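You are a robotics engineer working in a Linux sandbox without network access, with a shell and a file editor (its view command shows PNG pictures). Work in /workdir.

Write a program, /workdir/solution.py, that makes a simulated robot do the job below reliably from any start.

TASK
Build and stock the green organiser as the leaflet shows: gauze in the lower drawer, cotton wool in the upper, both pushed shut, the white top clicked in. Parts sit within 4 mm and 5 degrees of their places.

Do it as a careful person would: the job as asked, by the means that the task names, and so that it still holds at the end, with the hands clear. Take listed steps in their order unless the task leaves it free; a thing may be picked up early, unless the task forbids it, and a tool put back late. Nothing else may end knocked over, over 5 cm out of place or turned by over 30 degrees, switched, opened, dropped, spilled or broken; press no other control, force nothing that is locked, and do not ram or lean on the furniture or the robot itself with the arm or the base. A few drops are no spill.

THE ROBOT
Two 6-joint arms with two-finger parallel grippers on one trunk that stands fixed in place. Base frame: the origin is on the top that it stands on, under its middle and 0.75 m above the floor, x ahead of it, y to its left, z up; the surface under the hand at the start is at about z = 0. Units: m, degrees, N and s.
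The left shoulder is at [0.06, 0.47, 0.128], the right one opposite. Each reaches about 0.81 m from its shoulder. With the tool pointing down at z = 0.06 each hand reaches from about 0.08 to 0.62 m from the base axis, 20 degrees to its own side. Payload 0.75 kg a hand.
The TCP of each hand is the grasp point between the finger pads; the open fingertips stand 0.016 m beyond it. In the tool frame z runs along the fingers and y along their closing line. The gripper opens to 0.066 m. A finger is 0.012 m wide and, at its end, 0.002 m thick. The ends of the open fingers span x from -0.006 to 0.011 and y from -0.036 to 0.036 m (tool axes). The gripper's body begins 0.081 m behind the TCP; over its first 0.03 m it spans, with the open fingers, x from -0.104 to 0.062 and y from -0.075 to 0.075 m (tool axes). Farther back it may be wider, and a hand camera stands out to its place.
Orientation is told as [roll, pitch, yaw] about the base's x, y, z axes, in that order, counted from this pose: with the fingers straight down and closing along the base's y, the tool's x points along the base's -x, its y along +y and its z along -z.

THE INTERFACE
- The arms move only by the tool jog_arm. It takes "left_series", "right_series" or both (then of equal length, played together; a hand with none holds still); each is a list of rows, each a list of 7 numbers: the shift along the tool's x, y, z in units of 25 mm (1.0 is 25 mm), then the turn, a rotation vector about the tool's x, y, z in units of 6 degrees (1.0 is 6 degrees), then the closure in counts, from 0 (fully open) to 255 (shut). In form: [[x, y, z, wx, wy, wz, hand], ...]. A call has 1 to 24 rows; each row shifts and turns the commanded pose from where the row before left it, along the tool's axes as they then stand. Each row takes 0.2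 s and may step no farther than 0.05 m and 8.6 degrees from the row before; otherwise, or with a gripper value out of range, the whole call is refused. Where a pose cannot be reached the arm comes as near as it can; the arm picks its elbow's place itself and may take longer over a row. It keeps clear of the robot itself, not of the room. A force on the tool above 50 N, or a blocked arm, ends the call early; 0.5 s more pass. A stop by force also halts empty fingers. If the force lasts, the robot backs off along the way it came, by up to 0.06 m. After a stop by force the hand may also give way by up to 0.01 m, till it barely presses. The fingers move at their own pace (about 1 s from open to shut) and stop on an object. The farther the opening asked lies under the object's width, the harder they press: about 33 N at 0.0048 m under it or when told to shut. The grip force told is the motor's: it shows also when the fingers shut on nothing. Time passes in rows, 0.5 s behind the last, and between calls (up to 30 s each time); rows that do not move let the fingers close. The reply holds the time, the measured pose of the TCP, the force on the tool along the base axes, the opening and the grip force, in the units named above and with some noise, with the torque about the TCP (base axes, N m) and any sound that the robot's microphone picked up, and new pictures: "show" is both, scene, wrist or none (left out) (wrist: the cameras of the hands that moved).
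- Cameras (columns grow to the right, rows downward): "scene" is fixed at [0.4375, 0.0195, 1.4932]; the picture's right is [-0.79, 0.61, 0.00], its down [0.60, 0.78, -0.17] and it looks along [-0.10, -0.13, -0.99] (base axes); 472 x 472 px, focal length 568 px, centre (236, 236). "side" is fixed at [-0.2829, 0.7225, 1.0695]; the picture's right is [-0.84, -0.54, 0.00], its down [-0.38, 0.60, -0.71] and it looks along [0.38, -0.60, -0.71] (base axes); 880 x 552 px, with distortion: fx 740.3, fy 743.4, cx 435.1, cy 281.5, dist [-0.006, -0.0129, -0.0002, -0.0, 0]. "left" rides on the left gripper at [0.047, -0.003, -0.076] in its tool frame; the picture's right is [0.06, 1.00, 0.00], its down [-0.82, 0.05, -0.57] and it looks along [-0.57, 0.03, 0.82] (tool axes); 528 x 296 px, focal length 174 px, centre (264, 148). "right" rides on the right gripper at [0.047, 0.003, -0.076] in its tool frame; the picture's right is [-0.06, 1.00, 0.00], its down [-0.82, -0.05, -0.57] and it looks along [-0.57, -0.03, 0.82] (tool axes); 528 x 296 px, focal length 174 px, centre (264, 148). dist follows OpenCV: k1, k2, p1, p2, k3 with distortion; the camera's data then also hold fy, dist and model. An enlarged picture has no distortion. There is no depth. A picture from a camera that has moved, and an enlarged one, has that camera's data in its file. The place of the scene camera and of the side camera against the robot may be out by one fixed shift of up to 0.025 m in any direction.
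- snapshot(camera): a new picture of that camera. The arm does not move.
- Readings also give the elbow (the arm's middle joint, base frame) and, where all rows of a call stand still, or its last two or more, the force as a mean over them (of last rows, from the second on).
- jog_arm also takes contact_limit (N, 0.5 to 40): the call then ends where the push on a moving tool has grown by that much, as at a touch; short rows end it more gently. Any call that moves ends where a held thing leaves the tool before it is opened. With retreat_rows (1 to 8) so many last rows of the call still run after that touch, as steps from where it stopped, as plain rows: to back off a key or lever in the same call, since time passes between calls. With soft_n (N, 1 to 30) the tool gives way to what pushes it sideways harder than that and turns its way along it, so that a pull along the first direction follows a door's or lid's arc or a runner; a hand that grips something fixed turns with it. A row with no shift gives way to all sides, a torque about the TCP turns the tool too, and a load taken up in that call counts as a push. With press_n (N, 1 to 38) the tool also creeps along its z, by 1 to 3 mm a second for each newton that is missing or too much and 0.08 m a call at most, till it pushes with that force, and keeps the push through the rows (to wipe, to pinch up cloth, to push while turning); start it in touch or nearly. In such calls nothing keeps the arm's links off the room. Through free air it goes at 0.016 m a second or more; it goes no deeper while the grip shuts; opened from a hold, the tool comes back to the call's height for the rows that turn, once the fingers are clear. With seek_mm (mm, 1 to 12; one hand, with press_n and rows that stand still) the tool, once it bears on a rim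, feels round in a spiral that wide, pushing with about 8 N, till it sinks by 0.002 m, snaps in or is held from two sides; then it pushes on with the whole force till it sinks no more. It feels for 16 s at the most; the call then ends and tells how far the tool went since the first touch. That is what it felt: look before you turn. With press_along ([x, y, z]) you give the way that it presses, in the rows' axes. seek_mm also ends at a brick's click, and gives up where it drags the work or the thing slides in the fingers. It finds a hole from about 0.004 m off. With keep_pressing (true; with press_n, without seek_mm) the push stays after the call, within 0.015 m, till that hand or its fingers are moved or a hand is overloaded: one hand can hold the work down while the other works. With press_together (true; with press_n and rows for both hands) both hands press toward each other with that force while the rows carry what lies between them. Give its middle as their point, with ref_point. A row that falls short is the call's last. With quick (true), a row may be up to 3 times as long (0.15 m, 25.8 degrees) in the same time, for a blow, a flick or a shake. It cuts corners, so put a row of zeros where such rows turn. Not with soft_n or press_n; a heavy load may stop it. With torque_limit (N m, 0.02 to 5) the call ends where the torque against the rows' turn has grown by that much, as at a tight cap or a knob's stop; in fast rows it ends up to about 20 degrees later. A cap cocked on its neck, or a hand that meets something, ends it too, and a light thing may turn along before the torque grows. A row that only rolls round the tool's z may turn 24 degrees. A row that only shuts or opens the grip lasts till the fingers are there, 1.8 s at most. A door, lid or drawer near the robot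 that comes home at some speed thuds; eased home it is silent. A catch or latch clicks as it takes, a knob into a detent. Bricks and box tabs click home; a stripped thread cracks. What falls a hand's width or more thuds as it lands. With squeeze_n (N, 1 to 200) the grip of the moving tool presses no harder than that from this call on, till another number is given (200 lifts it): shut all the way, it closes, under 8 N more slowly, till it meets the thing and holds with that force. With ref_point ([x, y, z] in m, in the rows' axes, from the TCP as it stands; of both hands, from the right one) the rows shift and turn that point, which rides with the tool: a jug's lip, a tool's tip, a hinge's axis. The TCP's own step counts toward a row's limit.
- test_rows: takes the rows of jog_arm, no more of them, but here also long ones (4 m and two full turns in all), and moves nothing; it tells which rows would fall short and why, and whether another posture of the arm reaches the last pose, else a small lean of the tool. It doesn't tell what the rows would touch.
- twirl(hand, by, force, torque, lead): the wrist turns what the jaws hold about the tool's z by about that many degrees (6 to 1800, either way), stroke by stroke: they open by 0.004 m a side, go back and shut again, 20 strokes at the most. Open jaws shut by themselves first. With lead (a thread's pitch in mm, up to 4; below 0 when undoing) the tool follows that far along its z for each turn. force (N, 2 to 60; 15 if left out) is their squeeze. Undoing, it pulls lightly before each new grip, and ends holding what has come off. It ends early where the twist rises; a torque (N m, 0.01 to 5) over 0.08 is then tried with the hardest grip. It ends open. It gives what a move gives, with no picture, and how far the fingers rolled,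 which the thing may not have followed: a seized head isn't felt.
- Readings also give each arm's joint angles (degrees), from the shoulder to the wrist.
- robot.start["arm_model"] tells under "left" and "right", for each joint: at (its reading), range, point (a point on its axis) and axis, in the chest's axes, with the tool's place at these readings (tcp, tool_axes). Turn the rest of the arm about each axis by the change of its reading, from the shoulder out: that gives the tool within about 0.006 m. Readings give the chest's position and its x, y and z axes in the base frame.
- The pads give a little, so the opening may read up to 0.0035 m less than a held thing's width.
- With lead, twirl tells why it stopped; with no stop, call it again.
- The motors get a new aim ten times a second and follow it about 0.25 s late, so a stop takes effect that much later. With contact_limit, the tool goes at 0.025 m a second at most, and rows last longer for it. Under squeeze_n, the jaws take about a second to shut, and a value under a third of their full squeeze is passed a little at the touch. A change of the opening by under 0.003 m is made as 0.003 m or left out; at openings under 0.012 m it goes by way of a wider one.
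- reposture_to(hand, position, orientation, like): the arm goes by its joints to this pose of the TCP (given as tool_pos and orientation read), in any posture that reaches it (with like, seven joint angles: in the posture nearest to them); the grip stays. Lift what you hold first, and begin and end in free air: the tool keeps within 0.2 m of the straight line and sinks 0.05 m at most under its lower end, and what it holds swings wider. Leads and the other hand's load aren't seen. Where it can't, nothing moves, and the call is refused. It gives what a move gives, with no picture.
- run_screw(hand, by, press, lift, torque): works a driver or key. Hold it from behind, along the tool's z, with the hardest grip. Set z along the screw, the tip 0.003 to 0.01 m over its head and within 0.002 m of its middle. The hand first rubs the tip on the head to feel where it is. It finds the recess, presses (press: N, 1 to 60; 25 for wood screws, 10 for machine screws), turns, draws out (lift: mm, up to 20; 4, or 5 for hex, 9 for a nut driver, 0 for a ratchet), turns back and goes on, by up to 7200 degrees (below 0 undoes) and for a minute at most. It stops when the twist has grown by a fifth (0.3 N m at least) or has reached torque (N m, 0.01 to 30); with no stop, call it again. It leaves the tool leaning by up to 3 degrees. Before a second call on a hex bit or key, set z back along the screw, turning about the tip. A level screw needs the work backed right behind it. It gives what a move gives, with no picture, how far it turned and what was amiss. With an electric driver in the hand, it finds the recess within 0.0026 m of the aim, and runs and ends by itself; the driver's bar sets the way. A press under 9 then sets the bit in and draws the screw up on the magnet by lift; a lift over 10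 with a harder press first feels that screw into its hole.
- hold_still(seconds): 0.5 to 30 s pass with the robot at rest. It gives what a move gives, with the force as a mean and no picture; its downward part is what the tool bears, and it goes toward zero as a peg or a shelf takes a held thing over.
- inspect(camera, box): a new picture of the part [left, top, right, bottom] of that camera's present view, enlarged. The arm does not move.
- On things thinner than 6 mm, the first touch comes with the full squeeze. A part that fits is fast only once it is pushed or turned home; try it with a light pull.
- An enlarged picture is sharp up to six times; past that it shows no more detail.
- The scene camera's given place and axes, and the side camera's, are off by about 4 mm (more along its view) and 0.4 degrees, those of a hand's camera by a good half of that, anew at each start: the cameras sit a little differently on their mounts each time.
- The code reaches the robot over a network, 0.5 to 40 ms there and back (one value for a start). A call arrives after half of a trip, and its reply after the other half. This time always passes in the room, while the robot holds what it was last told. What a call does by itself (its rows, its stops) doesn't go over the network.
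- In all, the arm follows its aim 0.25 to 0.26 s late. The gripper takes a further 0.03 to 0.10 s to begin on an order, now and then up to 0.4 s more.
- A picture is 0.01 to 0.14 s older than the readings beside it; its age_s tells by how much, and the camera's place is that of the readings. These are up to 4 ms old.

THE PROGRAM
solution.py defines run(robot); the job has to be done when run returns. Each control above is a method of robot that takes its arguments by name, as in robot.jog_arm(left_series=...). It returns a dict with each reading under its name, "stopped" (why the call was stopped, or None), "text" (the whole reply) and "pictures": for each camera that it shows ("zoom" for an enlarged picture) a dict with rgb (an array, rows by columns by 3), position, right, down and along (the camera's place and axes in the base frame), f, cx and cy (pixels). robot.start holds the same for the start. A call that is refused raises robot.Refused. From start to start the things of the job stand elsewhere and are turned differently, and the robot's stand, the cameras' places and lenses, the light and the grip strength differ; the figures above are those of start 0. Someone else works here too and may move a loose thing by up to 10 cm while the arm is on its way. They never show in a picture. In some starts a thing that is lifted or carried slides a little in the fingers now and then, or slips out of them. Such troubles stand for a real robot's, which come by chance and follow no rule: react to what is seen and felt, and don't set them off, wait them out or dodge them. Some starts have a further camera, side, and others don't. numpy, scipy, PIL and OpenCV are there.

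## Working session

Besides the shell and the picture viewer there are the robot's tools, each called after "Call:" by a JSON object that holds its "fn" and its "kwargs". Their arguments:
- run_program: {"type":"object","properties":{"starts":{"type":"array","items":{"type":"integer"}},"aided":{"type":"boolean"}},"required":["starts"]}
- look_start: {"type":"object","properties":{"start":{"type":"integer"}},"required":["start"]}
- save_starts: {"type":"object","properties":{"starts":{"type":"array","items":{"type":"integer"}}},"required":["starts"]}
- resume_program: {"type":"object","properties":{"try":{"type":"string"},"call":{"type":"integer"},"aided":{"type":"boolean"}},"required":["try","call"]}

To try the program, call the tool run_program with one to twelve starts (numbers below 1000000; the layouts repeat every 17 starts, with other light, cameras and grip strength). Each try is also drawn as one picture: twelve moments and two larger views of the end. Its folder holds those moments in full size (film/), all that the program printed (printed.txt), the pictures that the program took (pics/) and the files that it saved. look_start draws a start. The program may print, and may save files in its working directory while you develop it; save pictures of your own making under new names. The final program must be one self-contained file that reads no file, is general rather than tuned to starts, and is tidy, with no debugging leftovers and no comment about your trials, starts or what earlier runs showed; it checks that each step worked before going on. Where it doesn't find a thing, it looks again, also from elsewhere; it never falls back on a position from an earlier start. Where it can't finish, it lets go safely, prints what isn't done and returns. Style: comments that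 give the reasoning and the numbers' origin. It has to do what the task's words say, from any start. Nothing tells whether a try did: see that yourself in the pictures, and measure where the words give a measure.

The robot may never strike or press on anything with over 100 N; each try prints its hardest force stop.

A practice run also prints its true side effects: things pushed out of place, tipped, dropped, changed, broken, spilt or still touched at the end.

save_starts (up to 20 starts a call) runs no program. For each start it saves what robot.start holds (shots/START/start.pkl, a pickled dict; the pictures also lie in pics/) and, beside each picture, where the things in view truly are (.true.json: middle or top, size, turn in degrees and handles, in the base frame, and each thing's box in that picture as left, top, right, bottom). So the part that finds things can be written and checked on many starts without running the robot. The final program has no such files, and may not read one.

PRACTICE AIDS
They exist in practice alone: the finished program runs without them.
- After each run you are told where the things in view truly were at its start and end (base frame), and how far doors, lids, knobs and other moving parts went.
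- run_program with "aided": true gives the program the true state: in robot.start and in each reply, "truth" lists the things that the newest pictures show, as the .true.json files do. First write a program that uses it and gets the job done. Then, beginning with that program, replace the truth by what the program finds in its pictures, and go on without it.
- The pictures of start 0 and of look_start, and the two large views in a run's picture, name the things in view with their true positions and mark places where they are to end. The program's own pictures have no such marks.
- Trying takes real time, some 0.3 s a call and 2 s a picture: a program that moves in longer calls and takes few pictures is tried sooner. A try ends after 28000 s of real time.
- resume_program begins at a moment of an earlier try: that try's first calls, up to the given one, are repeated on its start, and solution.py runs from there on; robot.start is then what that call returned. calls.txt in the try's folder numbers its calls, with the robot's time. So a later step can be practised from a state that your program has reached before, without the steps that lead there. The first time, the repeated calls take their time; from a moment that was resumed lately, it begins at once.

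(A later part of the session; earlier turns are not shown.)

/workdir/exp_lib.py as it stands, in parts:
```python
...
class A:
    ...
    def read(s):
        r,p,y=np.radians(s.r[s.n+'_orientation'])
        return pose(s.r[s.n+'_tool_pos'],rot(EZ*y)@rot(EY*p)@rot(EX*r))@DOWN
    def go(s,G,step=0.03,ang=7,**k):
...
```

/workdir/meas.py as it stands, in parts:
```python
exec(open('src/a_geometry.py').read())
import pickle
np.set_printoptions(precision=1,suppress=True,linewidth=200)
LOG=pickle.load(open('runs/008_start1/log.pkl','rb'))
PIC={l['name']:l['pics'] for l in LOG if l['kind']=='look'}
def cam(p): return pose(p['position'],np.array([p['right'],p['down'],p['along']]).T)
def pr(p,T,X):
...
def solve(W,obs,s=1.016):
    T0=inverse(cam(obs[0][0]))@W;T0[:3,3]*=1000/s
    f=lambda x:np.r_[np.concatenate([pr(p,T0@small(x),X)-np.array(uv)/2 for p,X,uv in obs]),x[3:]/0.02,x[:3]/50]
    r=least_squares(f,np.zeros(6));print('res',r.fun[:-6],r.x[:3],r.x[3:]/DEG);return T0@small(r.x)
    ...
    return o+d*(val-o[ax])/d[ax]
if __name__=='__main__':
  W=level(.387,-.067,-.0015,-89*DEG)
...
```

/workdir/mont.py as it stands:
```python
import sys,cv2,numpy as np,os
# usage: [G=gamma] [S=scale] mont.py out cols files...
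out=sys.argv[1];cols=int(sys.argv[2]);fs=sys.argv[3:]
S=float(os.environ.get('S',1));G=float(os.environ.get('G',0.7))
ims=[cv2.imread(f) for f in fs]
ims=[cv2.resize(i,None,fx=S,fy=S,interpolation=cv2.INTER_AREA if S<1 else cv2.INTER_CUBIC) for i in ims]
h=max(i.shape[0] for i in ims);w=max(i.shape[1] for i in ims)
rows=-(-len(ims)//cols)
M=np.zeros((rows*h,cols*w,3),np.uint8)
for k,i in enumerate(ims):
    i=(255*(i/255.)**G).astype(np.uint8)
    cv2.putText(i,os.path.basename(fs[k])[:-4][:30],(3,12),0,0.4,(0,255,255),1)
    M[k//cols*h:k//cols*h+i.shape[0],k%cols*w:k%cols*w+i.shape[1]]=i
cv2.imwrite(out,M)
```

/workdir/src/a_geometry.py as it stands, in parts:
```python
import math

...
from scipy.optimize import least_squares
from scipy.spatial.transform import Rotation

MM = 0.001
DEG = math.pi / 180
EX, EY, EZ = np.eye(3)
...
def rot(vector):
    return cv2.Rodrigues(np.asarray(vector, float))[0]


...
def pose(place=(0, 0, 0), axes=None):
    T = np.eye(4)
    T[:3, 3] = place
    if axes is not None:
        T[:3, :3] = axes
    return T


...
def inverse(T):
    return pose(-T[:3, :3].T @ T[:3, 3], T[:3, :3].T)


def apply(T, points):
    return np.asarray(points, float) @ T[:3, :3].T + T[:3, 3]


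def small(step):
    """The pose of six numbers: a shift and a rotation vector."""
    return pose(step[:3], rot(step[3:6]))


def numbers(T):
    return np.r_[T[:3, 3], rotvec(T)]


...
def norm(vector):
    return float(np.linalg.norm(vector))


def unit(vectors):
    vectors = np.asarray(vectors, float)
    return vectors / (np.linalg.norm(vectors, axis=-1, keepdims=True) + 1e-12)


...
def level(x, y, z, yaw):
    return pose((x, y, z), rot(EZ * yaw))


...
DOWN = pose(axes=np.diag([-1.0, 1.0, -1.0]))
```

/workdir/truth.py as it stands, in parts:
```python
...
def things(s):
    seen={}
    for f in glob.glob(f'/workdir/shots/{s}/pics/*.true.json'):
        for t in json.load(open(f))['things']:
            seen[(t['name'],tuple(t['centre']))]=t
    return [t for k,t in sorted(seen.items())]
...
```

View /workdir/v/a.png

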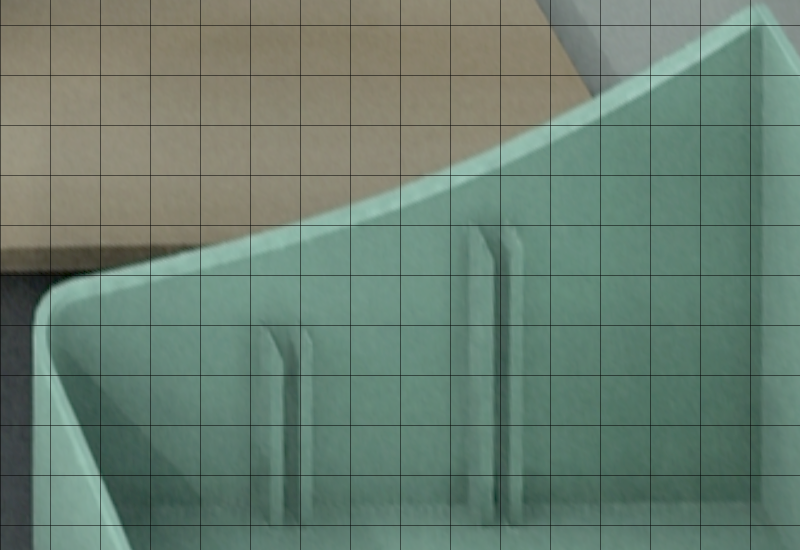

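```bash
cd /workdir && cat > src/b_shapes.py <<'EOF'


# --------------------------------------------------------------------------------------
# Shapes: unions of convex solids, with points along their edges and on their faces
# --------------------------------------------------------------------------------------

def box(xs, ys, zs):
    return np.array([(x, y, z) for x in xs for y in ys for z in zs], float)


def prism(outline, zs):
    return np.array([(x, y, z) for x, y in outline for z in zs], float)


def ring(radius, z, count=24):
    angles = np.arange(count) * 2 * math.pi / count
    return np.c_[radius * np.cos(angles), radius * np.sin(angles), np.full(count, z)]


class Solids:
    """Convex solids, each given by its corners; tells what lies in them or behind them."""

    def __init__(self, corner_sets):
        self.corner_sets = [np.asarray(corners, float) for corners in corner_sets]
        self.hulls = [ConvexHull(corners) for corners in self.corner_sets]
        planes = [np.unique(hull.equations.round(7), axis=0) for hull in self.hulls]
        self.planes = np.vstack(planes)
        self.firsts = np.cumsum([0] + [len(p) for p in planes[:-1]])
        self.corners = np.vstack(self.corner_sets)
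        self.low, self.high = self.corners.min(0), self.corners.max(0)

    def distance(self, points):
        """Below zero inside; outside, never more than the true distance."""
        heights = points @ self.planes[:, :3].T + self.planes[:, 3]
        return np.maximum.reduceat(heights, self.firsts, axis=-1).min(-1)

    def cut(self, eye, points):
        """For each point: does the straight line from the eye to it pass through a solid?"""
        if not len(points):
            return np.zeros(0, bool)
        at_eye = (self.planes[:, :3] @ eye + self.planes[:, 3]).astype(np.float32)
        rate = ((points - eye) @ self.planes[:, :3].T).astype(np.float32)
        rate[np.abs(rate) < 1e-12] = 1e-12
        crossing = -at_eye / rate
        enters = np.maximum.reduceat(np.where(rate < 0, crossing, 0), self.firsts, axis=1)
        leaves = np.minimum.reduceat(np.where(rate > 0, crossing, 1), self.firsts, axis=1)
        return (np.maximum(enters, 0) < np.minimum(leaves, 1)).any(1)


class Shape(Solids):
    """A thing to be found in pictures. Corners and marks are given in mm at scale 1.

    marks: printed or punched outlines, as rows of point, direction and lighter side.
    paint: a colour's name, or a function that names the colour of each point in mm.
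    """

    def __init__(self, corner_sets, paint, marks=(), spacing=3.0):
        super().__init__([np.asarray(corners, float) * MM for corners in corner_sets])
        self._sample_edges(spacing * MM)
        marks = np.reshape(marks, (-1, 3, 3))
        self.points = np.vstack([self.points, marks[:, 0] * MM])
        self.along = np.vstack([self.along, unit(marks[:, 1])])
        self.lighter = np.vstack([self.lighter, unit(marks[:, 2])])
        self.faces = np.vstack([self.faces, np.tile(EZ, (len(marks), 2, 1))])
        self.round = np.r_[self.round, np.zeros(len(marks), bool)]
        self.weight = np.r_[self.weight, np.ones(len(marks))]
        self._sample_faces(2 * spacing * MM)
        self.colours = np.array([paint(*p) if callable(paint) else paint for p in self.skin / MM])
        self.middle = (self.low + self.high) / 2

    def _sample_edges(self, spacing):
        ends, parts, faces, first = [], [], [], 0
        for hull, corners in zip(self.hulls, self.corner_sets):
            normals = hull.equations[:, :3]
            for a, neighbours in enumerate(hull.neighbors):
                for opposite, b in enumerate(neighbours):
                    if a < b and normals[a] @ normals[b] < 0.999:
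                        i, j = np.delete(hull.simplices[a], opposite)
                        count = round(norm(corners[i] - corners[j]) / spacing + 0.1)
                        parts += list((np.arange(count) + 0.5) / max(count, 1))
                        ends += [(first + i, first + j)] * count
                        faces += [normals[[a, b]]] * count
            first += len(corners)
        ends, parts, faces = np.array(ends), np.array(parts), np.array(faces)
        start, span = self.corners[ends[:, 0]], self.corners[ends[:, 1]] - self.corners[ends[:, 0]]
        points, along = start + span * parts[:, None], unit(span)

        # Where solids touch, an edge may be flush or a hollow corner: probe a circle round it.
        angles = (np.arange(24) + 0.5) * math.pi / 12
        across = np.cross(along, faces[:, 0])
        filled = np.mean([self.distance(points + 0.2 * MM * (math.cos(a) * faces[:, 0] + math.sin(a) * across)) < 0
                          for a in angles], axis=0)
        bend = np.arccos(np.clip((faces[:, 0] * faces[:, 1]).sum(1), -1, 1))
        outward = unit(faces.sum(1))
        free = self.distance(points + 0.2 * MM * outward) > 0
        ridge = free & (filled < (math.pi - bend) / (2 * math.pi) + 0.06)
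        hollow = (filled > 0.62) & (filled < 0.9)
        # Light comes from above, so along a ridge the face that looks up is the lighter one.
        upward = (faces[:, :, 2].max(1) > 0.8) & ridge & (bend > 50 * DEG)
        lighter = -unit(outward * (1, 1, 0)) * upward[:, None]
        faces[hollow] = 0

        keep = ridge | hollow
        self.ends, self.parts = ends[keep], parts[keep]
        self.points, self.along, self.faces = points[keep], along[keep], faces[keep]
        self.lighter, self.round = lighter[keep], (ridge & (bend < 35 * DEG))[keep]
        self.weight = np.where(hollow, 0.25, 1.0)[keep]

    def _sample_faces(self, spacing):
        random = np.random.default_rng(0)
        triangles = np.vstack([c[h.simplices] for h, c in zip(self.hulls, self.corner_sets)])
        normals = np.vstack([h.equations[:, :3] for h in self.hulls])
        areas = np.linalg.norm(np.cross(triangles[:, 1] - triangles[:, 0], triangles[:, 2] - triangles[:, 0]), axis=1) / 2
        count = int(np.clip(areas.sum() / spacing ** 2, 300, 1500))
        which = np.searchsorted(np.cumsum(areas), (np.arange(count) + 0.5) / count * areas.sum())
        points = np.einsum("nk,nkj->nj", random.dirichlet(np.ones(3), count), triangles[which])
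        outside = self.distance(points + 0.2 * MM * normals[which]) > 0
        self.skin, self.skin_normals = points[outside], normals[which][outside]

    def edges_seen(self, eye):
        """Indices of the edge points that show from the eye (in the shape's frame)."""
        rays = unit(eye - self.points)
        facing = np.einsum("nkj,nj->nk", self.faces, rays)
        index = np.flatnonzero((facing.max(1) >= 0) & (~self.round | (facing.min(1) <= 0)))
        lifted = self.points[index] + 0.1 * MM * self.faces[index].sum(1) + 0.3 * MM * rays[index]
        return index[~self.cut(eye, lifted)]

    def skin_seen(self, eye):
        index = np.flatnonzero((unit(eye - self.skin) * self.skin_normals).sum(1) > 0.2)
        return index[~self.cut(eye, self.skin[index] + 0.2 * MM * self.skin_normals[index])]
EOF
sed -i 's/^from scipy.spatial.transform import Rotation/from scipy.spatial import ConvexHull\nfrom scipy.spatial.transform import Rotation/' src/a_geometry.py
cat > src/d_vision.py <<'EOF'


# --------------------------------------------------------------------------------------
# Pictures, and fitting a shape's edges to them
# --------------------------------------------------------------------------------------

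class View:
    """A picture with its camera. `camera` is the pose of (right, down, along) in the frame
    in which things are to be measured; `screens` are (solids, pose, scale) that hide things."""

    def __init__(self, picture, camera=None, screens=()):
        self.rgb = np.asarray(picture["rgb"], np.float32)
        self.f = float(picture["f"])
        self.centre = np.array([picture["cx"], picture["cy"]], float) - 0.5   # to pixel indices
        self.size = np.array(self.rgb.shape[1::-1])
        self.camera = given_camera(picture) if camera is None else camera
        self.screens = list(screens)
        # The logarithm makes edges equally strong in dim and in bright light.
        self.log = np.log(cv2.GaussianBlur(self.rgb, (0, 0), 0.6) + 12)

    def pixels(self, points):
        local = apply(inverse(self.camera), points)
        depth = local[..., 2:]
        return np.where(depth > 0.01, local[..., :2] / np.maximum(depth, 0.01) * self.f + self.centre, -1e4)

    def rays(self, pixels):
        flat = (np.asarray(pixels, float) - self.centre) / self.f
        return np.concatenate([flat, np.ones_like(flat[..., :1])], -1) @ self.camera[:3, :3].T

    def at_height(self, pixels, z):
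        rays = self.rays(pixels)
        return self.camera[:3, 3] + rays * (z - self.camera[2, 3]) / rays[..., 2:]

    def shows(self, points, border=3):
        pixels = self.pixels(points)
        shown = ((pixels >= border) & (pixels < self.size - 1 - border)).all(-1)
        for solids, T, scale in self.screens:
            back = inverse(T)
            shown[shown] = ~solids.cut(apply(back, self.camera[:3, 3]) / scale, apply(back, points[shown]) / scale)
        return shown

    def edges(self, shape, T, scale):
        """The shape's edge points in view: their indices, pixels and normals in the picture."""
        index = shape.edges_seen(apply(inverse(T), self.camera[:3, 3]) / scale)
        index = index[self.shows(apply(T, shape.points[index] * scale))]
        points = apply(T, shape.points[index] * scale)
        pixels = self.pixels(points)
        tangents = self.pixels(points + MM * shape.along[index] @ T[:3, :3].T) - pixels
        return index, pixels, unit(tangents)[:, ::-1] * (1, -1)


def given_camera(picture):
    u, _, vt = np.linalg.svd(np.array([picture["right"], picture["down"], picture["along"]], float).T)
    return pose(picture["position"], u @ vt)


def sample(image, pixels):
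    """The image between its pixels, at an array of (column, row)."""
    flat = pixels.reshape(-1, 2).astype(np.float32)
    padded = np.resize(flat, (-(-len(flat) // 1000), 1000, 2))   # remap limits a map's sides
    values = cv2.remap(image, padded, None, cv2.INTER_LINEAR, borderMode=cv2.BORDER_REPLICATE)
    return values.reshape(-1, *image.shape[2:])[:len(flat)].reshape(*pixels.shape[:-1], *image.shape[2:])


def edge_offers(view, shape, T, scale, reach):
    """Across each visible edge point of the shape, the picture's strongest edges within `reach` px.

    Returns the points' indices, the edges' offsets (px) and merits (0 to 1), the points' weights,
    and how each point moves across its edge with the shape's shift, turn and relative growth.
    """
    index, pixels, normals = view.edges(shape, T, scale)
    if len(index) < 3:
        return None
    offsets = np.arange(-reach - 1, reach + 1.01, 0.5)
    lengthwise = normals[:, None, None, ::-1] * (-1, 1) * np.array([-2, -1, 0, 1, 2])[:, None]
    spots = pixels[:, None, None] + normals[:, None, None] * offsets[:, None, None] + lengthwise
    profile = sample(view.log, spots).mean(2)
    slope = profile[:, 2:] - profile[:, :-2]
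    shade = slope.mean(-1)
    strength = np.sqrt(shade ** 2 + 2 * ((slope - shade[..., None]) ** 2).sum(-1))
    before, here, after = strength[:, :-2], strength[:, 1:-1], strength[:, 2:]
    place = offsets[2:-2] + 0.25 * (after - before) / np.maximum(2 * here - before - after, 1e-6)
    merit = np.where((here >= before) & (here > after), here ** 2 / (here ** 2 + 0.03 ** 2), 0)
    merit *= np.sqrt(here / (here.max(1, keepdims=True) + 1e-6))

    local = shape.points[index] * scale
    points = apply(T, local)
    lighter = ((view.pixels(points + MM * shape.lighter[index] @ T[:3, :3].T) - pixels) * normals).sum(1)
    merit *= np.where(shade[:, 1:-1] * np.sign(lighter)[:, None] < -0.7 * here, 0.35, 1)
    best = np.argsort(-merit, axis=1)[:, :4]

    eye_frame = apply(inverse(view.camera), points)
    pull = np.c_[normals, -(normals * eye_frame[:, :2]).sum(1) / eye_frame[:, 2]] * view.f / eye_frame[:, 2:]
    pull = pull @ view.camera[:3, :3].T @ T[:3, :3]
    motion = np.c_[pull, np.cross(local, pull), (local * pull).sum(1)]
    # Points that crowd together in the picture tell no more than a few would.
    apart = np.linalg.norm(view.pixels(points + 3 * MM * shape.along[index] @ T[:3, :3].T) - pixels, axis=1)
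    weight = shape.weight[index] * np.minimum(apart / 4, 1)
    return index, np.take_along_axis(place, best, 1), np.take_along_axis(merit, best, 1), weight, motion


def doubt(shifts, turns, growth=1e-6, about=(0, 0, 0)):
    """Covariance of a pose and scale: shifts in mm, turns in degrees about a point of the shape."""
    spread = np.diag(np.r_[np.broadcast_to(shifts, 3) * MM, np.broadcast_to(turns, 3) * DEG, growth])
    spread[:3, 3:6] = np.cross(about, spread[3:6, 3:6]).T
    return spread @ spread.T


@dataclass
class Fit:
    pose: np.ndarray
    scale: float
    match: float = 0.0            # share of the expected edges that the pictures show
    support: float = 0.0          # weighted number of edge points found
    covariance: np.ndarray = None


def fit_edges(views, shape, guess, scale, covariance, reach=6, start=None, seeds=24):
    """Refines a pose, believed to be `guess` with that covariance, till the edges meet the pictures'.

    Thin walls give double edges and so false minima; several seeds are annealed side by side.
    """
    fit = Fit(guess if start is None else start, scale, covariance=covariance)
    random = np.random.default_rng(0)
    # Neighbouring points err alike, so their pull is reckoned as that of points 1.5 px in doubt.
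    stiffness = np.linalg.inv(covariance) * 1.5 ** 2
    for span, count in ((reach, seeds), (max(3, reach / 2), seeds // 2 + 1), (2, 1)):
        found = [o for o in (edge_offers(v, shape, fit.pose, fit.scale, span) for v in views) if o]
        if not found:
            return Fit(guess, scale, covariance=covariance)
        _, place, merit, weight, motion = (np.concatenate(column) for column in zip(*found))
        drift = np.r_[numbers(inverse(guess) @ fit.pose), fit.scale / scale - 1]
        seed_spread = np.linalg.inv((motion.T * weight) @ motion / weight.sum() * 16 / span ** 2 + stiffness / 2)
        steps = random.standard_normal((count, 7)) @ np.linalg.cholesky((seed_spread + seed_spread.T) / 2).T
        steps[0] = 0
        for blur in np.geomspace(span / 2.5, 0.6, 8):
            miss = place - (steps @ motion.T)[..., None]
            share = merit * np.exp(-0.5 * np.minimum((miss / blur) ** 2, 60))
            met = share.max(-1) @ weight
            share *= (weight / (share.sum(-1) + 0.15))[..., None]
            normal = (motion.T * share.sum(-1)[:, None]) @ motion + stiffness
            pull = (share * miss).sum(-1) @ motion - (drift + steps) @ stiffness
            steps += np.linalg.solve(normal, pull[..., None])[..., 0]
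        best = np.argmax(met - 0.3 * np.einsum("si,ij,sj->s", drift + steps, stiffness, drift + steps))
        fit = Fit(fit.pose @ small(steps[best]), fit.scale * (1 + steps[best, 6]), met[best] / weight.sum(),
                  met[best], np.linalg.inv(normal[best]) * 1.5 ** 2)
    return fit


def edge_maps(view, blur):
    """How near each pixel lies to an edge of each of eight directions, less the clutter there."""
    dx, dy = (cv2.Sobel(view.log, cv2.CV_32F, *order, scale=1 / 8) for order in ((1, 0), (0, 1)))
    xx, yy, xy = ((a * b).mean(-1) for a, b in ((dx, dx), (dy, dy), (dx, dy)))
    angle = 0.5 * np.arctan2(2 * xy, xx - yy)
    merit = (xx + yy) / (xx + yy + 0.04 ** 2)
    maps = np.dstack([cv2.GaussianBlur(merit * np.cos(angle - k * math.pi / 8) ** 16, (0, 0), blur) for k in range(8)])
    return (maps - 0.7 * maps.mean(-1, keepdims=True)) * max(blur, 1)


def direction_of(normals):
    return np.round(np.arctan2(normals[..., 1], normals[..., 0]) * 8 / math.pi).astype(int) % 8


def search_edges(view, shape, guess, scale, reach, rolls, depths, keep=4):
    """Poses near the guess that are worth refining: the shape's outline is slid over the picture
    by up to `reach` px, at several turns about the vertical (degrees) and relative distances."""
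    maps = edge_maps(view, 1.6)
    pad = int(reach) + 60
    maps = np.pad(maps, ((pad, pad), (pad, pad), (0, 0)))
    steps = np.arange(-int(reach), int(reach) + 1, 2)
    slides = ((steps[:, None] * maps.shape[1] + steps) * 8).ravel()
    index, _, _ = view.edges(shape, guess, scale)
    index = index[shape.weight[index] > 0.5]
    if len(index) < 8:
        return []
    index = index[np.linspace(0, len(index) - 1, min(len(index), 400)).astype(int)]
    middle = apply(guess, shape.points[index].mean(0) * scale)
    eye = view.camera[:3, 3]
    found = []
    for roll in rolls:
        for depth in depths:
            T = pose(eye + (middle - eye) * depth, rot(EZ * roll * DEG)) @ pose(-middle) @ guess
            points = apply(T, shape.points[index] * scale)
            pixels = view.pixels(points)
            tangents = view.pixels(points + MM * shape.along[index] @ T[:3, :3].T) - pixels
            columns, rows = (np.clip(pixels.round(), -59, view.size + 58).astype(int) + pad).T
            cells = (rows * maps.shape[1] + columns) * 8 + direction_of(tangents[:, ::-1] * (1, -1))
            score = maps.ravel()[slides[:, None] + cells].mean(1).reshape(len(steps), -1)
            peaks = np.argwhere((score == ndimage.maximum_filter(score, 3)) & (score >= 0.85 * score.max()))
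            found += [(score[r, c], T, np.array([steps[c], steps[r]])) for r, c in peaks]
    chosen = []
    for _, T, slide in sorted(found, key=lambda item: -item[0]):
        if len(chosen) < keep and all(norm(slide - other) > 4 for _, other in chosen):
            chosen.append((T, slide))
    poses = []
    for T, slide in chosen:
        old, new = unit(view.rays([view.pixels(middle), view.pixels(middle) + slide]))
        poses.append(pose(eye, rot(np.cross(old, new))) @ pose(-eye) @ T)
    return poses
EOF
sed -i 's/^import math$/import math\nfrom dataclasses import dataclass/' src/a_geometry.py
cat > dev.py <<'EOF'
import pickle,sys,time,glob,json,os
for f in ['a_geometry','b_shapes','d_vision']: exec(open(f'/workdir/src/{f}.py').read())
np.set_printoptions(precision=2,suppress=True,linewidth=200)
def draw(view,items,S=2,G=0.7):
    im=(255*(np.clip(view.rgb[:,:,::-1],0,255)/255)**G).astype('u1');im=cv2.resize(im,None,fx=S,fy=S,interpolation=cv2.INTER_CUBIC)
    for k,(shape,T,s) in enumerate(items):
        i,px,n=view.edges(shape,T,s)
        for p in px: cv2.circle(im,tuple(np.round(((p+.5)*S-.5)*8).astype(int)),5,[(0,0,255),(255,0,255),(0,200,255),(255,80,0)][k%4],-1,cv2.LINE_AA,3)
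    return im
def tile(ims,cols,out):
    h=max(i.shape[0] for i in ims);w=max(i.shape[1] for i in ims);M=np.zeros((-(-len(ims)//cols)*h,cols*w,3),'u1')
    for k,i in enumerate(ims): M[k//cols*h:k//cols*h+i.shape[0],k%cols*w:k%cols*w+i.shape[1]]=i
    cv2.imwrite(out,M)
EOF
cat > pm.py <<'EOF'
from dev import *
SP=dict(w=2.4,px0=-31.6,px1=-29.2,fl=2.4,barz=90.5,ledz=90,ledb=87.6,ledw=6,railz=45.5,railb=43.1,railw=6,midy=-68,fz=43,R=11,
  y1=-22.8,y2=18.7,h1=39,h2=58.5,hb=56,hf=36.5,xc=44.2,xd=24.4,gi=2.,go=4.1,gd=3.6,gs=3.5,z1=50,z2=63,z3=80,hz=2.,ha=3.4,hb2=2.,hy0=-48.5,hy1=-1.8,hy2=47.8,hdy=6.7,hdx=6.02,hx0=48.4,hx2=37.3,D=76,H=100)
def groove(p,x,y,face,height,z0):
    out=[]
    for s in(-1,1):
        pts=[(s*a,d,z) for a,z in((p['gi'],z0),(p['go'],z0),(p['go'],height),(p['gi'],height-p['gs'])) for d in(0,p['gd'])]
        out.append(apply(level(x,y,0,face*DEG),pts))
    return out
def shell(p):
    w,D,H,fl=p['w'],p['D'],p['H'],p['fl'];L=-120+w;a,b=p['px0'],p['px1'];R=p['R']
    arc=lambda r,k:(120-R+r*math.sin(k*math.pi/8),-D+R-r*math.cos(k*math.pi/8))
    S=[prism([(-120,-D),(-120,D),(120,D)]+[arc(R,k) for k in range(5)],(0,fl)),
       box((-120,L),(-D,D-w),(fl,H)),box((a,b),(-D,D-w),(fl,H)),box((-120,120),(D-w,D),(fl,H)),
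       box((L,a),(-D,-D+w),(p['barz'],H)),box((L,a),(-D,p['midy']),(p['railb'],p['railz'])),box((b,120-R),(-D,-D+w),(fl,p['fz']))]
    for k in range(4): S.append(prism([arc(r,j) for r in(R-w,R) for j in(k,k+1)],(fl,p['fz'])))
    for x,s in((L,1),(a,-1)):
        S+=[box((x,x+s*p['ledw']),(-D+w,D-w),(p['ledb'],p['ledz'])),box((x,x+s*p['railw']),(p['midy'],D-w),(p['railb'],p['railz']))]
    ys=np.linspace(-D+R,D-w,9);zs=np.polyval(np.polyfit([-D+R,-40,0,40,D-w],[p['fz'],p['z1'],p['z2'],p['z3'],H],4),ys)
    for k in range(8): S.append([(x,ys[j],z) for x in(120-w,120) for j in(k,k+1) for z in(fl,zs[j])])
    for y,h in((p['y1'],p['h1']),(p['y2'],p['h2'])): S+=groove(p,b,y,-90,h,fl)+groove(p,120-w,y,90,h,fl)
    S+=groove(p,p['xc'],D-w,180,p['hb'],fl)
    for s in(-1,1): S+=groove(p,p['xc']+s*p['xd'],-D+w,0,p['hf'],fl)
    M=[]
    for x,y,nx,ny in[(k*p['hx0'],p['hy0'],2,2) for k in(-1,0,1)]+[(0,p['hy1'],9,1)]+[(k*p['hx2'],p['hy2'],4,1) for k in(-1,1)]:
        for i in range(-nx,nx+1):
            for j in range(-ny,ny+1):
                if (i+nx+j+ny)%2==0:
                    ra,rb=(p['ha'],p['hb2']) if (j+ny)%2==0 else (p['hb2'],p['ha'])
                    for t in np.arange(6)*math.pi/3+(math.pi/2 if ra>rb else 0):
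                        c,s=math.cos(t),math.sin(t)
                        M.append([(p['xc']+x+i*p['hdx']+ra*c,y+j*p['hdy']+rb*s,fl),(-ra*s,rb*c,0),(rb*c,ra*s,0)])
    return S,M
def fitparams(build,P,data,fixed=(),rounds=4,prior=2.0,spacing=3,cov=None):
    """data: list of [views,T,scale]"""
    P=dict(P);P0=dict(P);names=[k for k in P if k not in fixed]
    for it in range(rounds):
        S,M=build(P);sh=Shape(S,'x',M,spacing)
        def pts(P):
            S,M=build(P);C=np.vstack(S)*MM
            return np.vstack([C[sh.ends[:,0]]*(1-sh.parts[:,None])+C[sh.ends[:,1]]*sh.parts[:,None],np.reshape(M,(-1,3,3))[:,0]*MM])
        dP=np.stack([(pts({**P,k:P[k]+.01})-pts(P))/.01 for k in names],-1)
        blocks=[]
        for d in data:
            f=fit_edges(d[0],sh,d[1],d[2],doubt(10,3) if cov is None else cov,3);d[1]=f.pose;d[3:]=[f.match]
            o=[x for x in (edge_offers(v,sh,d[1],d[2],6) for v in d[0]) if x];i,pl,me,w,mo=[np.concatenate(c) for c in zip(*o)]
            blocks.append((pl,me,w,mo[:,:6],np.einsum('nj,njk->nk',mo[:,:3],dP[i])*d[2]))
        n=len(names);N=n+6*len(data);J=[]
        for k,b in enumerate(blocks):
            j=np.zeros((len(b[0]),N));j[:,:n]=b[4];j[:,n+6*k:n+6*k+6]=b[3];J.append(j)
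        J=np.vstack(J);pl,me,w=[np.concatenate([b[i] for b in blocks]) for i in range(3)]
        x=np.zeros(N);K=np.diag(np.r_[np.full(n,1/prior**2),np.tile([1e4]*3+[1e3]*3,len(data))]);x0=np.r_[[P[k]-P0[k] for k in names],np.zeros(N-n)]
        for blur in np.geomspace(2.0 if it<2 else 1.0,.6,10):
            miss=pl-(J@x)[:,None];s=me*np.exp(-.5*np.minimum((miss/blur)**2,60));s*=(w/(s.sum(1)+.15))[:,None]
            A=(J.T*s.sum(1))@J+K;x+=np.linalg.solve(A,J.T@(s*miss).sum(1)-K@(x+x0))
        for k,v in zip(names,x): P[k]+=v
        for k,d in enumerate(data): d[1]=d[1]@small(x[n+6*k:n+6*k+6])
    sd=np.sqrt(np.diag(np.linalg.inv(A)))
    print(' '.join(f'{k}={P[k]:.2f}({e:.2f})' for k,e in zip(names,sd)));print('match',np.array([d[3] for d in data]))
    S,M=build(P);return P,Shape(S,'x',M,spacing)
def fingers(width):
    S=[]
    for s in(-1,1):
        S.append([(x*MM,s*(width/2+y*MM),z*MM) for z,xs,ys in((18,(-8,13),(-2,5)),(-35,(-25,30),(-2,22)),(-70,(-40,30),(-2,22))) for x in xs for y in ys])
    return Solids(S)
def views(l):
    V=[View(p) for p in l['pics']]
    if l['cam'] in('left','right'):
        r=l['r'];n=l['cam'];a,b,c=np.radians(r[n+'_orientation'])
        T=pose(r[n+'_tool_pos'],rot(EZ*c)@rot(EY*b)@rot(EX*a))@DOWN
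        for v in V: v.screens=[(fingers(r[n+'_gripper_width']),T,1)]
    return V
def locate(V,sh,T,s,reach=40):
    c=search_edges(V[0],sh,T,s,reach,(-4,0,4),(.92,.96,1,1.04,1.08))
    fs=[fit_edges(V[:1],sh,T,s,doubt(20,5 if V[0].f<500 else .5),5,start=x) for x in c]
    if not fs: return Fit(T,s)
    f=max(fs,key=lambda f:f.support)
    return fit_edges(V,sh,T,s,doubt(20,5 if V[0].f<500 else .5),4,start=f.pose)
if __name__=='__main__':
    LOG={l['name']:l for l in pickle.load(open('runs/008_start1/log.pkl','rb')) if l['kind']=='look'}
    t=time.time();S,M=shell(SP);sh=Shape(S,'green',M);print(len(sh.points),len(sh.planes),time.time()-t)
    W=level(.387,-.067,-.0015,-89*DEG);data=[]
    for n in ['s0','s1','s2','s3','s4','s7','s8','scene_s','side_s']:
        V=views(LOG[n])
        if '_' in n: V+=views(LOG[n+'l'])+views(LOG[n+'r'])
        t=time.time();f=locate(V,sh,W,1.016,60);x=numbers(inverse(W)@f.pose)
        print(n,round(f.match,2),round(f.support),x[:3]*1000,x[3:]/DEG,round(time.time()-t,1));data.append([V,f.pose,1.016])
    P,sh=fitparams(shell,SP,data,fixed=('hz',))
    pickle.dump((P,[d[1] for d in data]),open('shellfit.pkl','wb'))
    tile([draw(data[i][0][j],[(sh,data[i][1],1.016)],S) for i,j,S in((1,1,1.65),(4,1,1.65),(8,1,1),(8,2,1))],2,'v/a.png')
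EOF
python3 pm.py
```

```text
4000 226 0.20764517784118652
s0 0.44 778 [-12.47 -10.97   5.08] [-2.62  3.35  0.65] 1.1
s1 0.42 687 [-10.7   -5.7    5.72] [-1.96  3.05 -0.5 ] 0.8
s2 0.43 833 [-9.5  -7.83  2.43] [-2.33  2.92  1.34] 0.9
s3 0.38 590 [-7.13 -5.31  4.4 ] [-2.8   2.37  0.11] 0.7
s4 0.6 958 [-22.21   1.57  -9.22] [-1.25  3.25  2.39] 0.8
s7 0.68 236 [-14.82  10.11   3.13] [1.05 1.48 2.22] 0.4
s8 0.72 256 [-12.06  11.9    6.64] [1.65 0.23 2.06] 0.4
scene_s 0.66 2990 [-7.08 11.1  13.34] [ 0.1  -0.23  0.27] 1.2
side_s 0.59 2884 [-13.55  11.03   5.12] [-0.02  0.03  0.14] 1.2
w=2.80(0.02) px0=-31.35(0.03) px1=-28.66(0.03) fl=2.19(0.08) barz=90.18(0.15) ledz=90.94(0.11) ledb=90.54(0.12) ledw=6.71(0.03) railz=44.95(0.11) railb=44.91(0.11) railw=6.63(0.04) midy=-68.26(0.05) fz=42.64(0.10) R=11.62(0.19) y1=-22.98(0.04) y2=18.84(0.05) h1=40.03(0.27) h2=60.00(0.28) hb=56.67(0.24) hf=37.52(0.31) xc=44.27(0.03) xd=24.28(0.06) gi=1.47(0.03) go=4.18(0.03) gd=3.60(0.03) gs=3.98(0.28) z1=49.96(0.17) z2=61.64(0.15) z3=79.25(0.18) ha=2.85(0.02) hb2=1.67(0.02) hy0=-48.73(0.03) hy1=-2.12(0.03) hy2=47.31(0.04) hdy=6.68(0.01) hdx=6.00(0.00) hx0=48.39(0.03) hx2=37.26(0.03) D=76.00(0.02) H=99.20(0.10)
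match [0.65 0.7  0.64 0.67 0.72 0.72 0.77 0.78 0.74]
```

View /workdir/v/a.png

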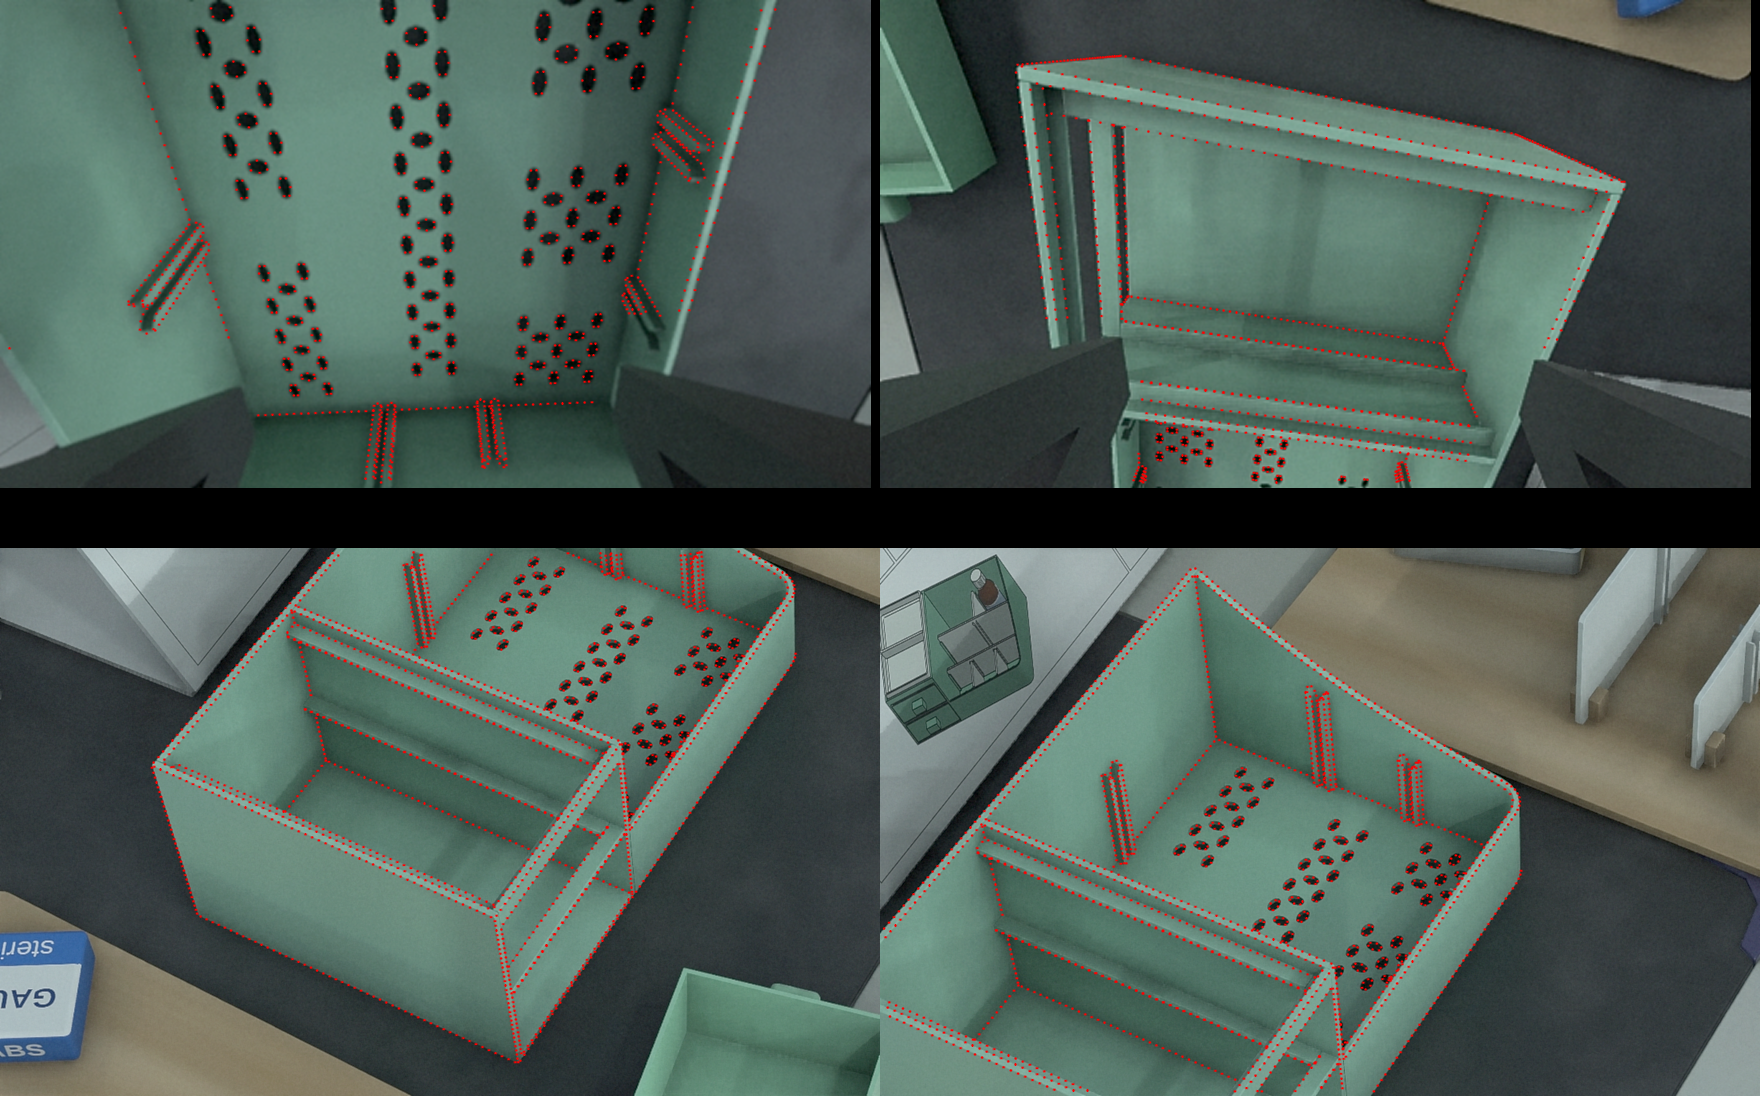

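```bash
cd /workdir && python3 - <<'EOF'
s=open('src/d_vision.py').read()
s=s.replace("""        # The logarithm makes edges equally strong in dim and in bright light.
        self.log = np.log(cv2.GaussianBlur(self.rgb, (0, 0), 0.6) + 12)
""","""        self.smooth = cv2.GaussianBlur(self.rgb, (0, 0), 0.6)
""")
s=s.replace("sample(view.log, spots)","sample(view.smooth, spots)")
s=s.replace("""    merit = np.where((here >= before) & (here > after), here ** 2 / (here ** 2 + 0.03 ** 2), 0)
""","""    contrast = here / (profile[:, 2:-2].mean(-1) + 20)
    merit = np.where((here >= before) & (here > after), contrast ** 2 / (contrast ** 2 + 0.03 ** 2), 0)
""")
s=s.replace("""    dx, dy = (cv2.Sobel(view.log,""","""    log = np.log(view.smooth + 20)   # makes edges equally strong in dim and in bright light
    dx, dy = (cv2.Sobel(log,""")
open('src/d_vision.py','w').write(s)
s=open('pm.py').read()
s=s.replace("p['ledb']","p['ledz']-2.4").replace("p['railb']","p['railz']-2.4").replace("fixed=('hz',)","fixed=('hz','ledb','railb')")
open('pm.py','w').write(s)
EOF
python3 pm.py | tail -2; R=runs/008_start1; S=1.6 python3 mont.py v/a.png 2 $R/d1_1.png $R/d2_1.png $R/w1_1.png $R/closed_1.png
```

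```text
w=2.66(0.02) px0=-31.34(0.03) px1=-28.75(0.03) fl=2.17(0.08) barz=90.39(0.15) ledz=92.22(0.10) ledw=6.37(0.02) railz=46.84(0.10) railw=6.48(0.04) midy=-68.97(0.05) fz=42.49(0.10) R=11.45(0.19) y1=-23.00(0.04) y2=18.86(0.05) h1=40.15(0.28) h2=59.99(0.29) hb=56.71(0.25) hf=37.28(0.40) xc=44.31(0.03) xd=24.31(0.06) gi=1.57(0.03) go=4.16(0.03) gd=3.63(0.03) gs=4.08(0.31) z1=49.88(0.16) z2=61.59(0.15) z3=79.31(0.18) ha=3.10(0.02) hb2=1.97(0.02) hy0=-48.76(0.03) hy1=-2.06(0.03) hy2=47.45(0.04) hdy=6.71(0.01) hdx=6.01(0.00) hx0=48.45(0.03) hx2=37.30(0.03) D=75.97(0.02) H=99.41(0.10)
match [0.7  0.74 0.67 0.72 0.69 0.72 0.76 0.8  0.76]
```

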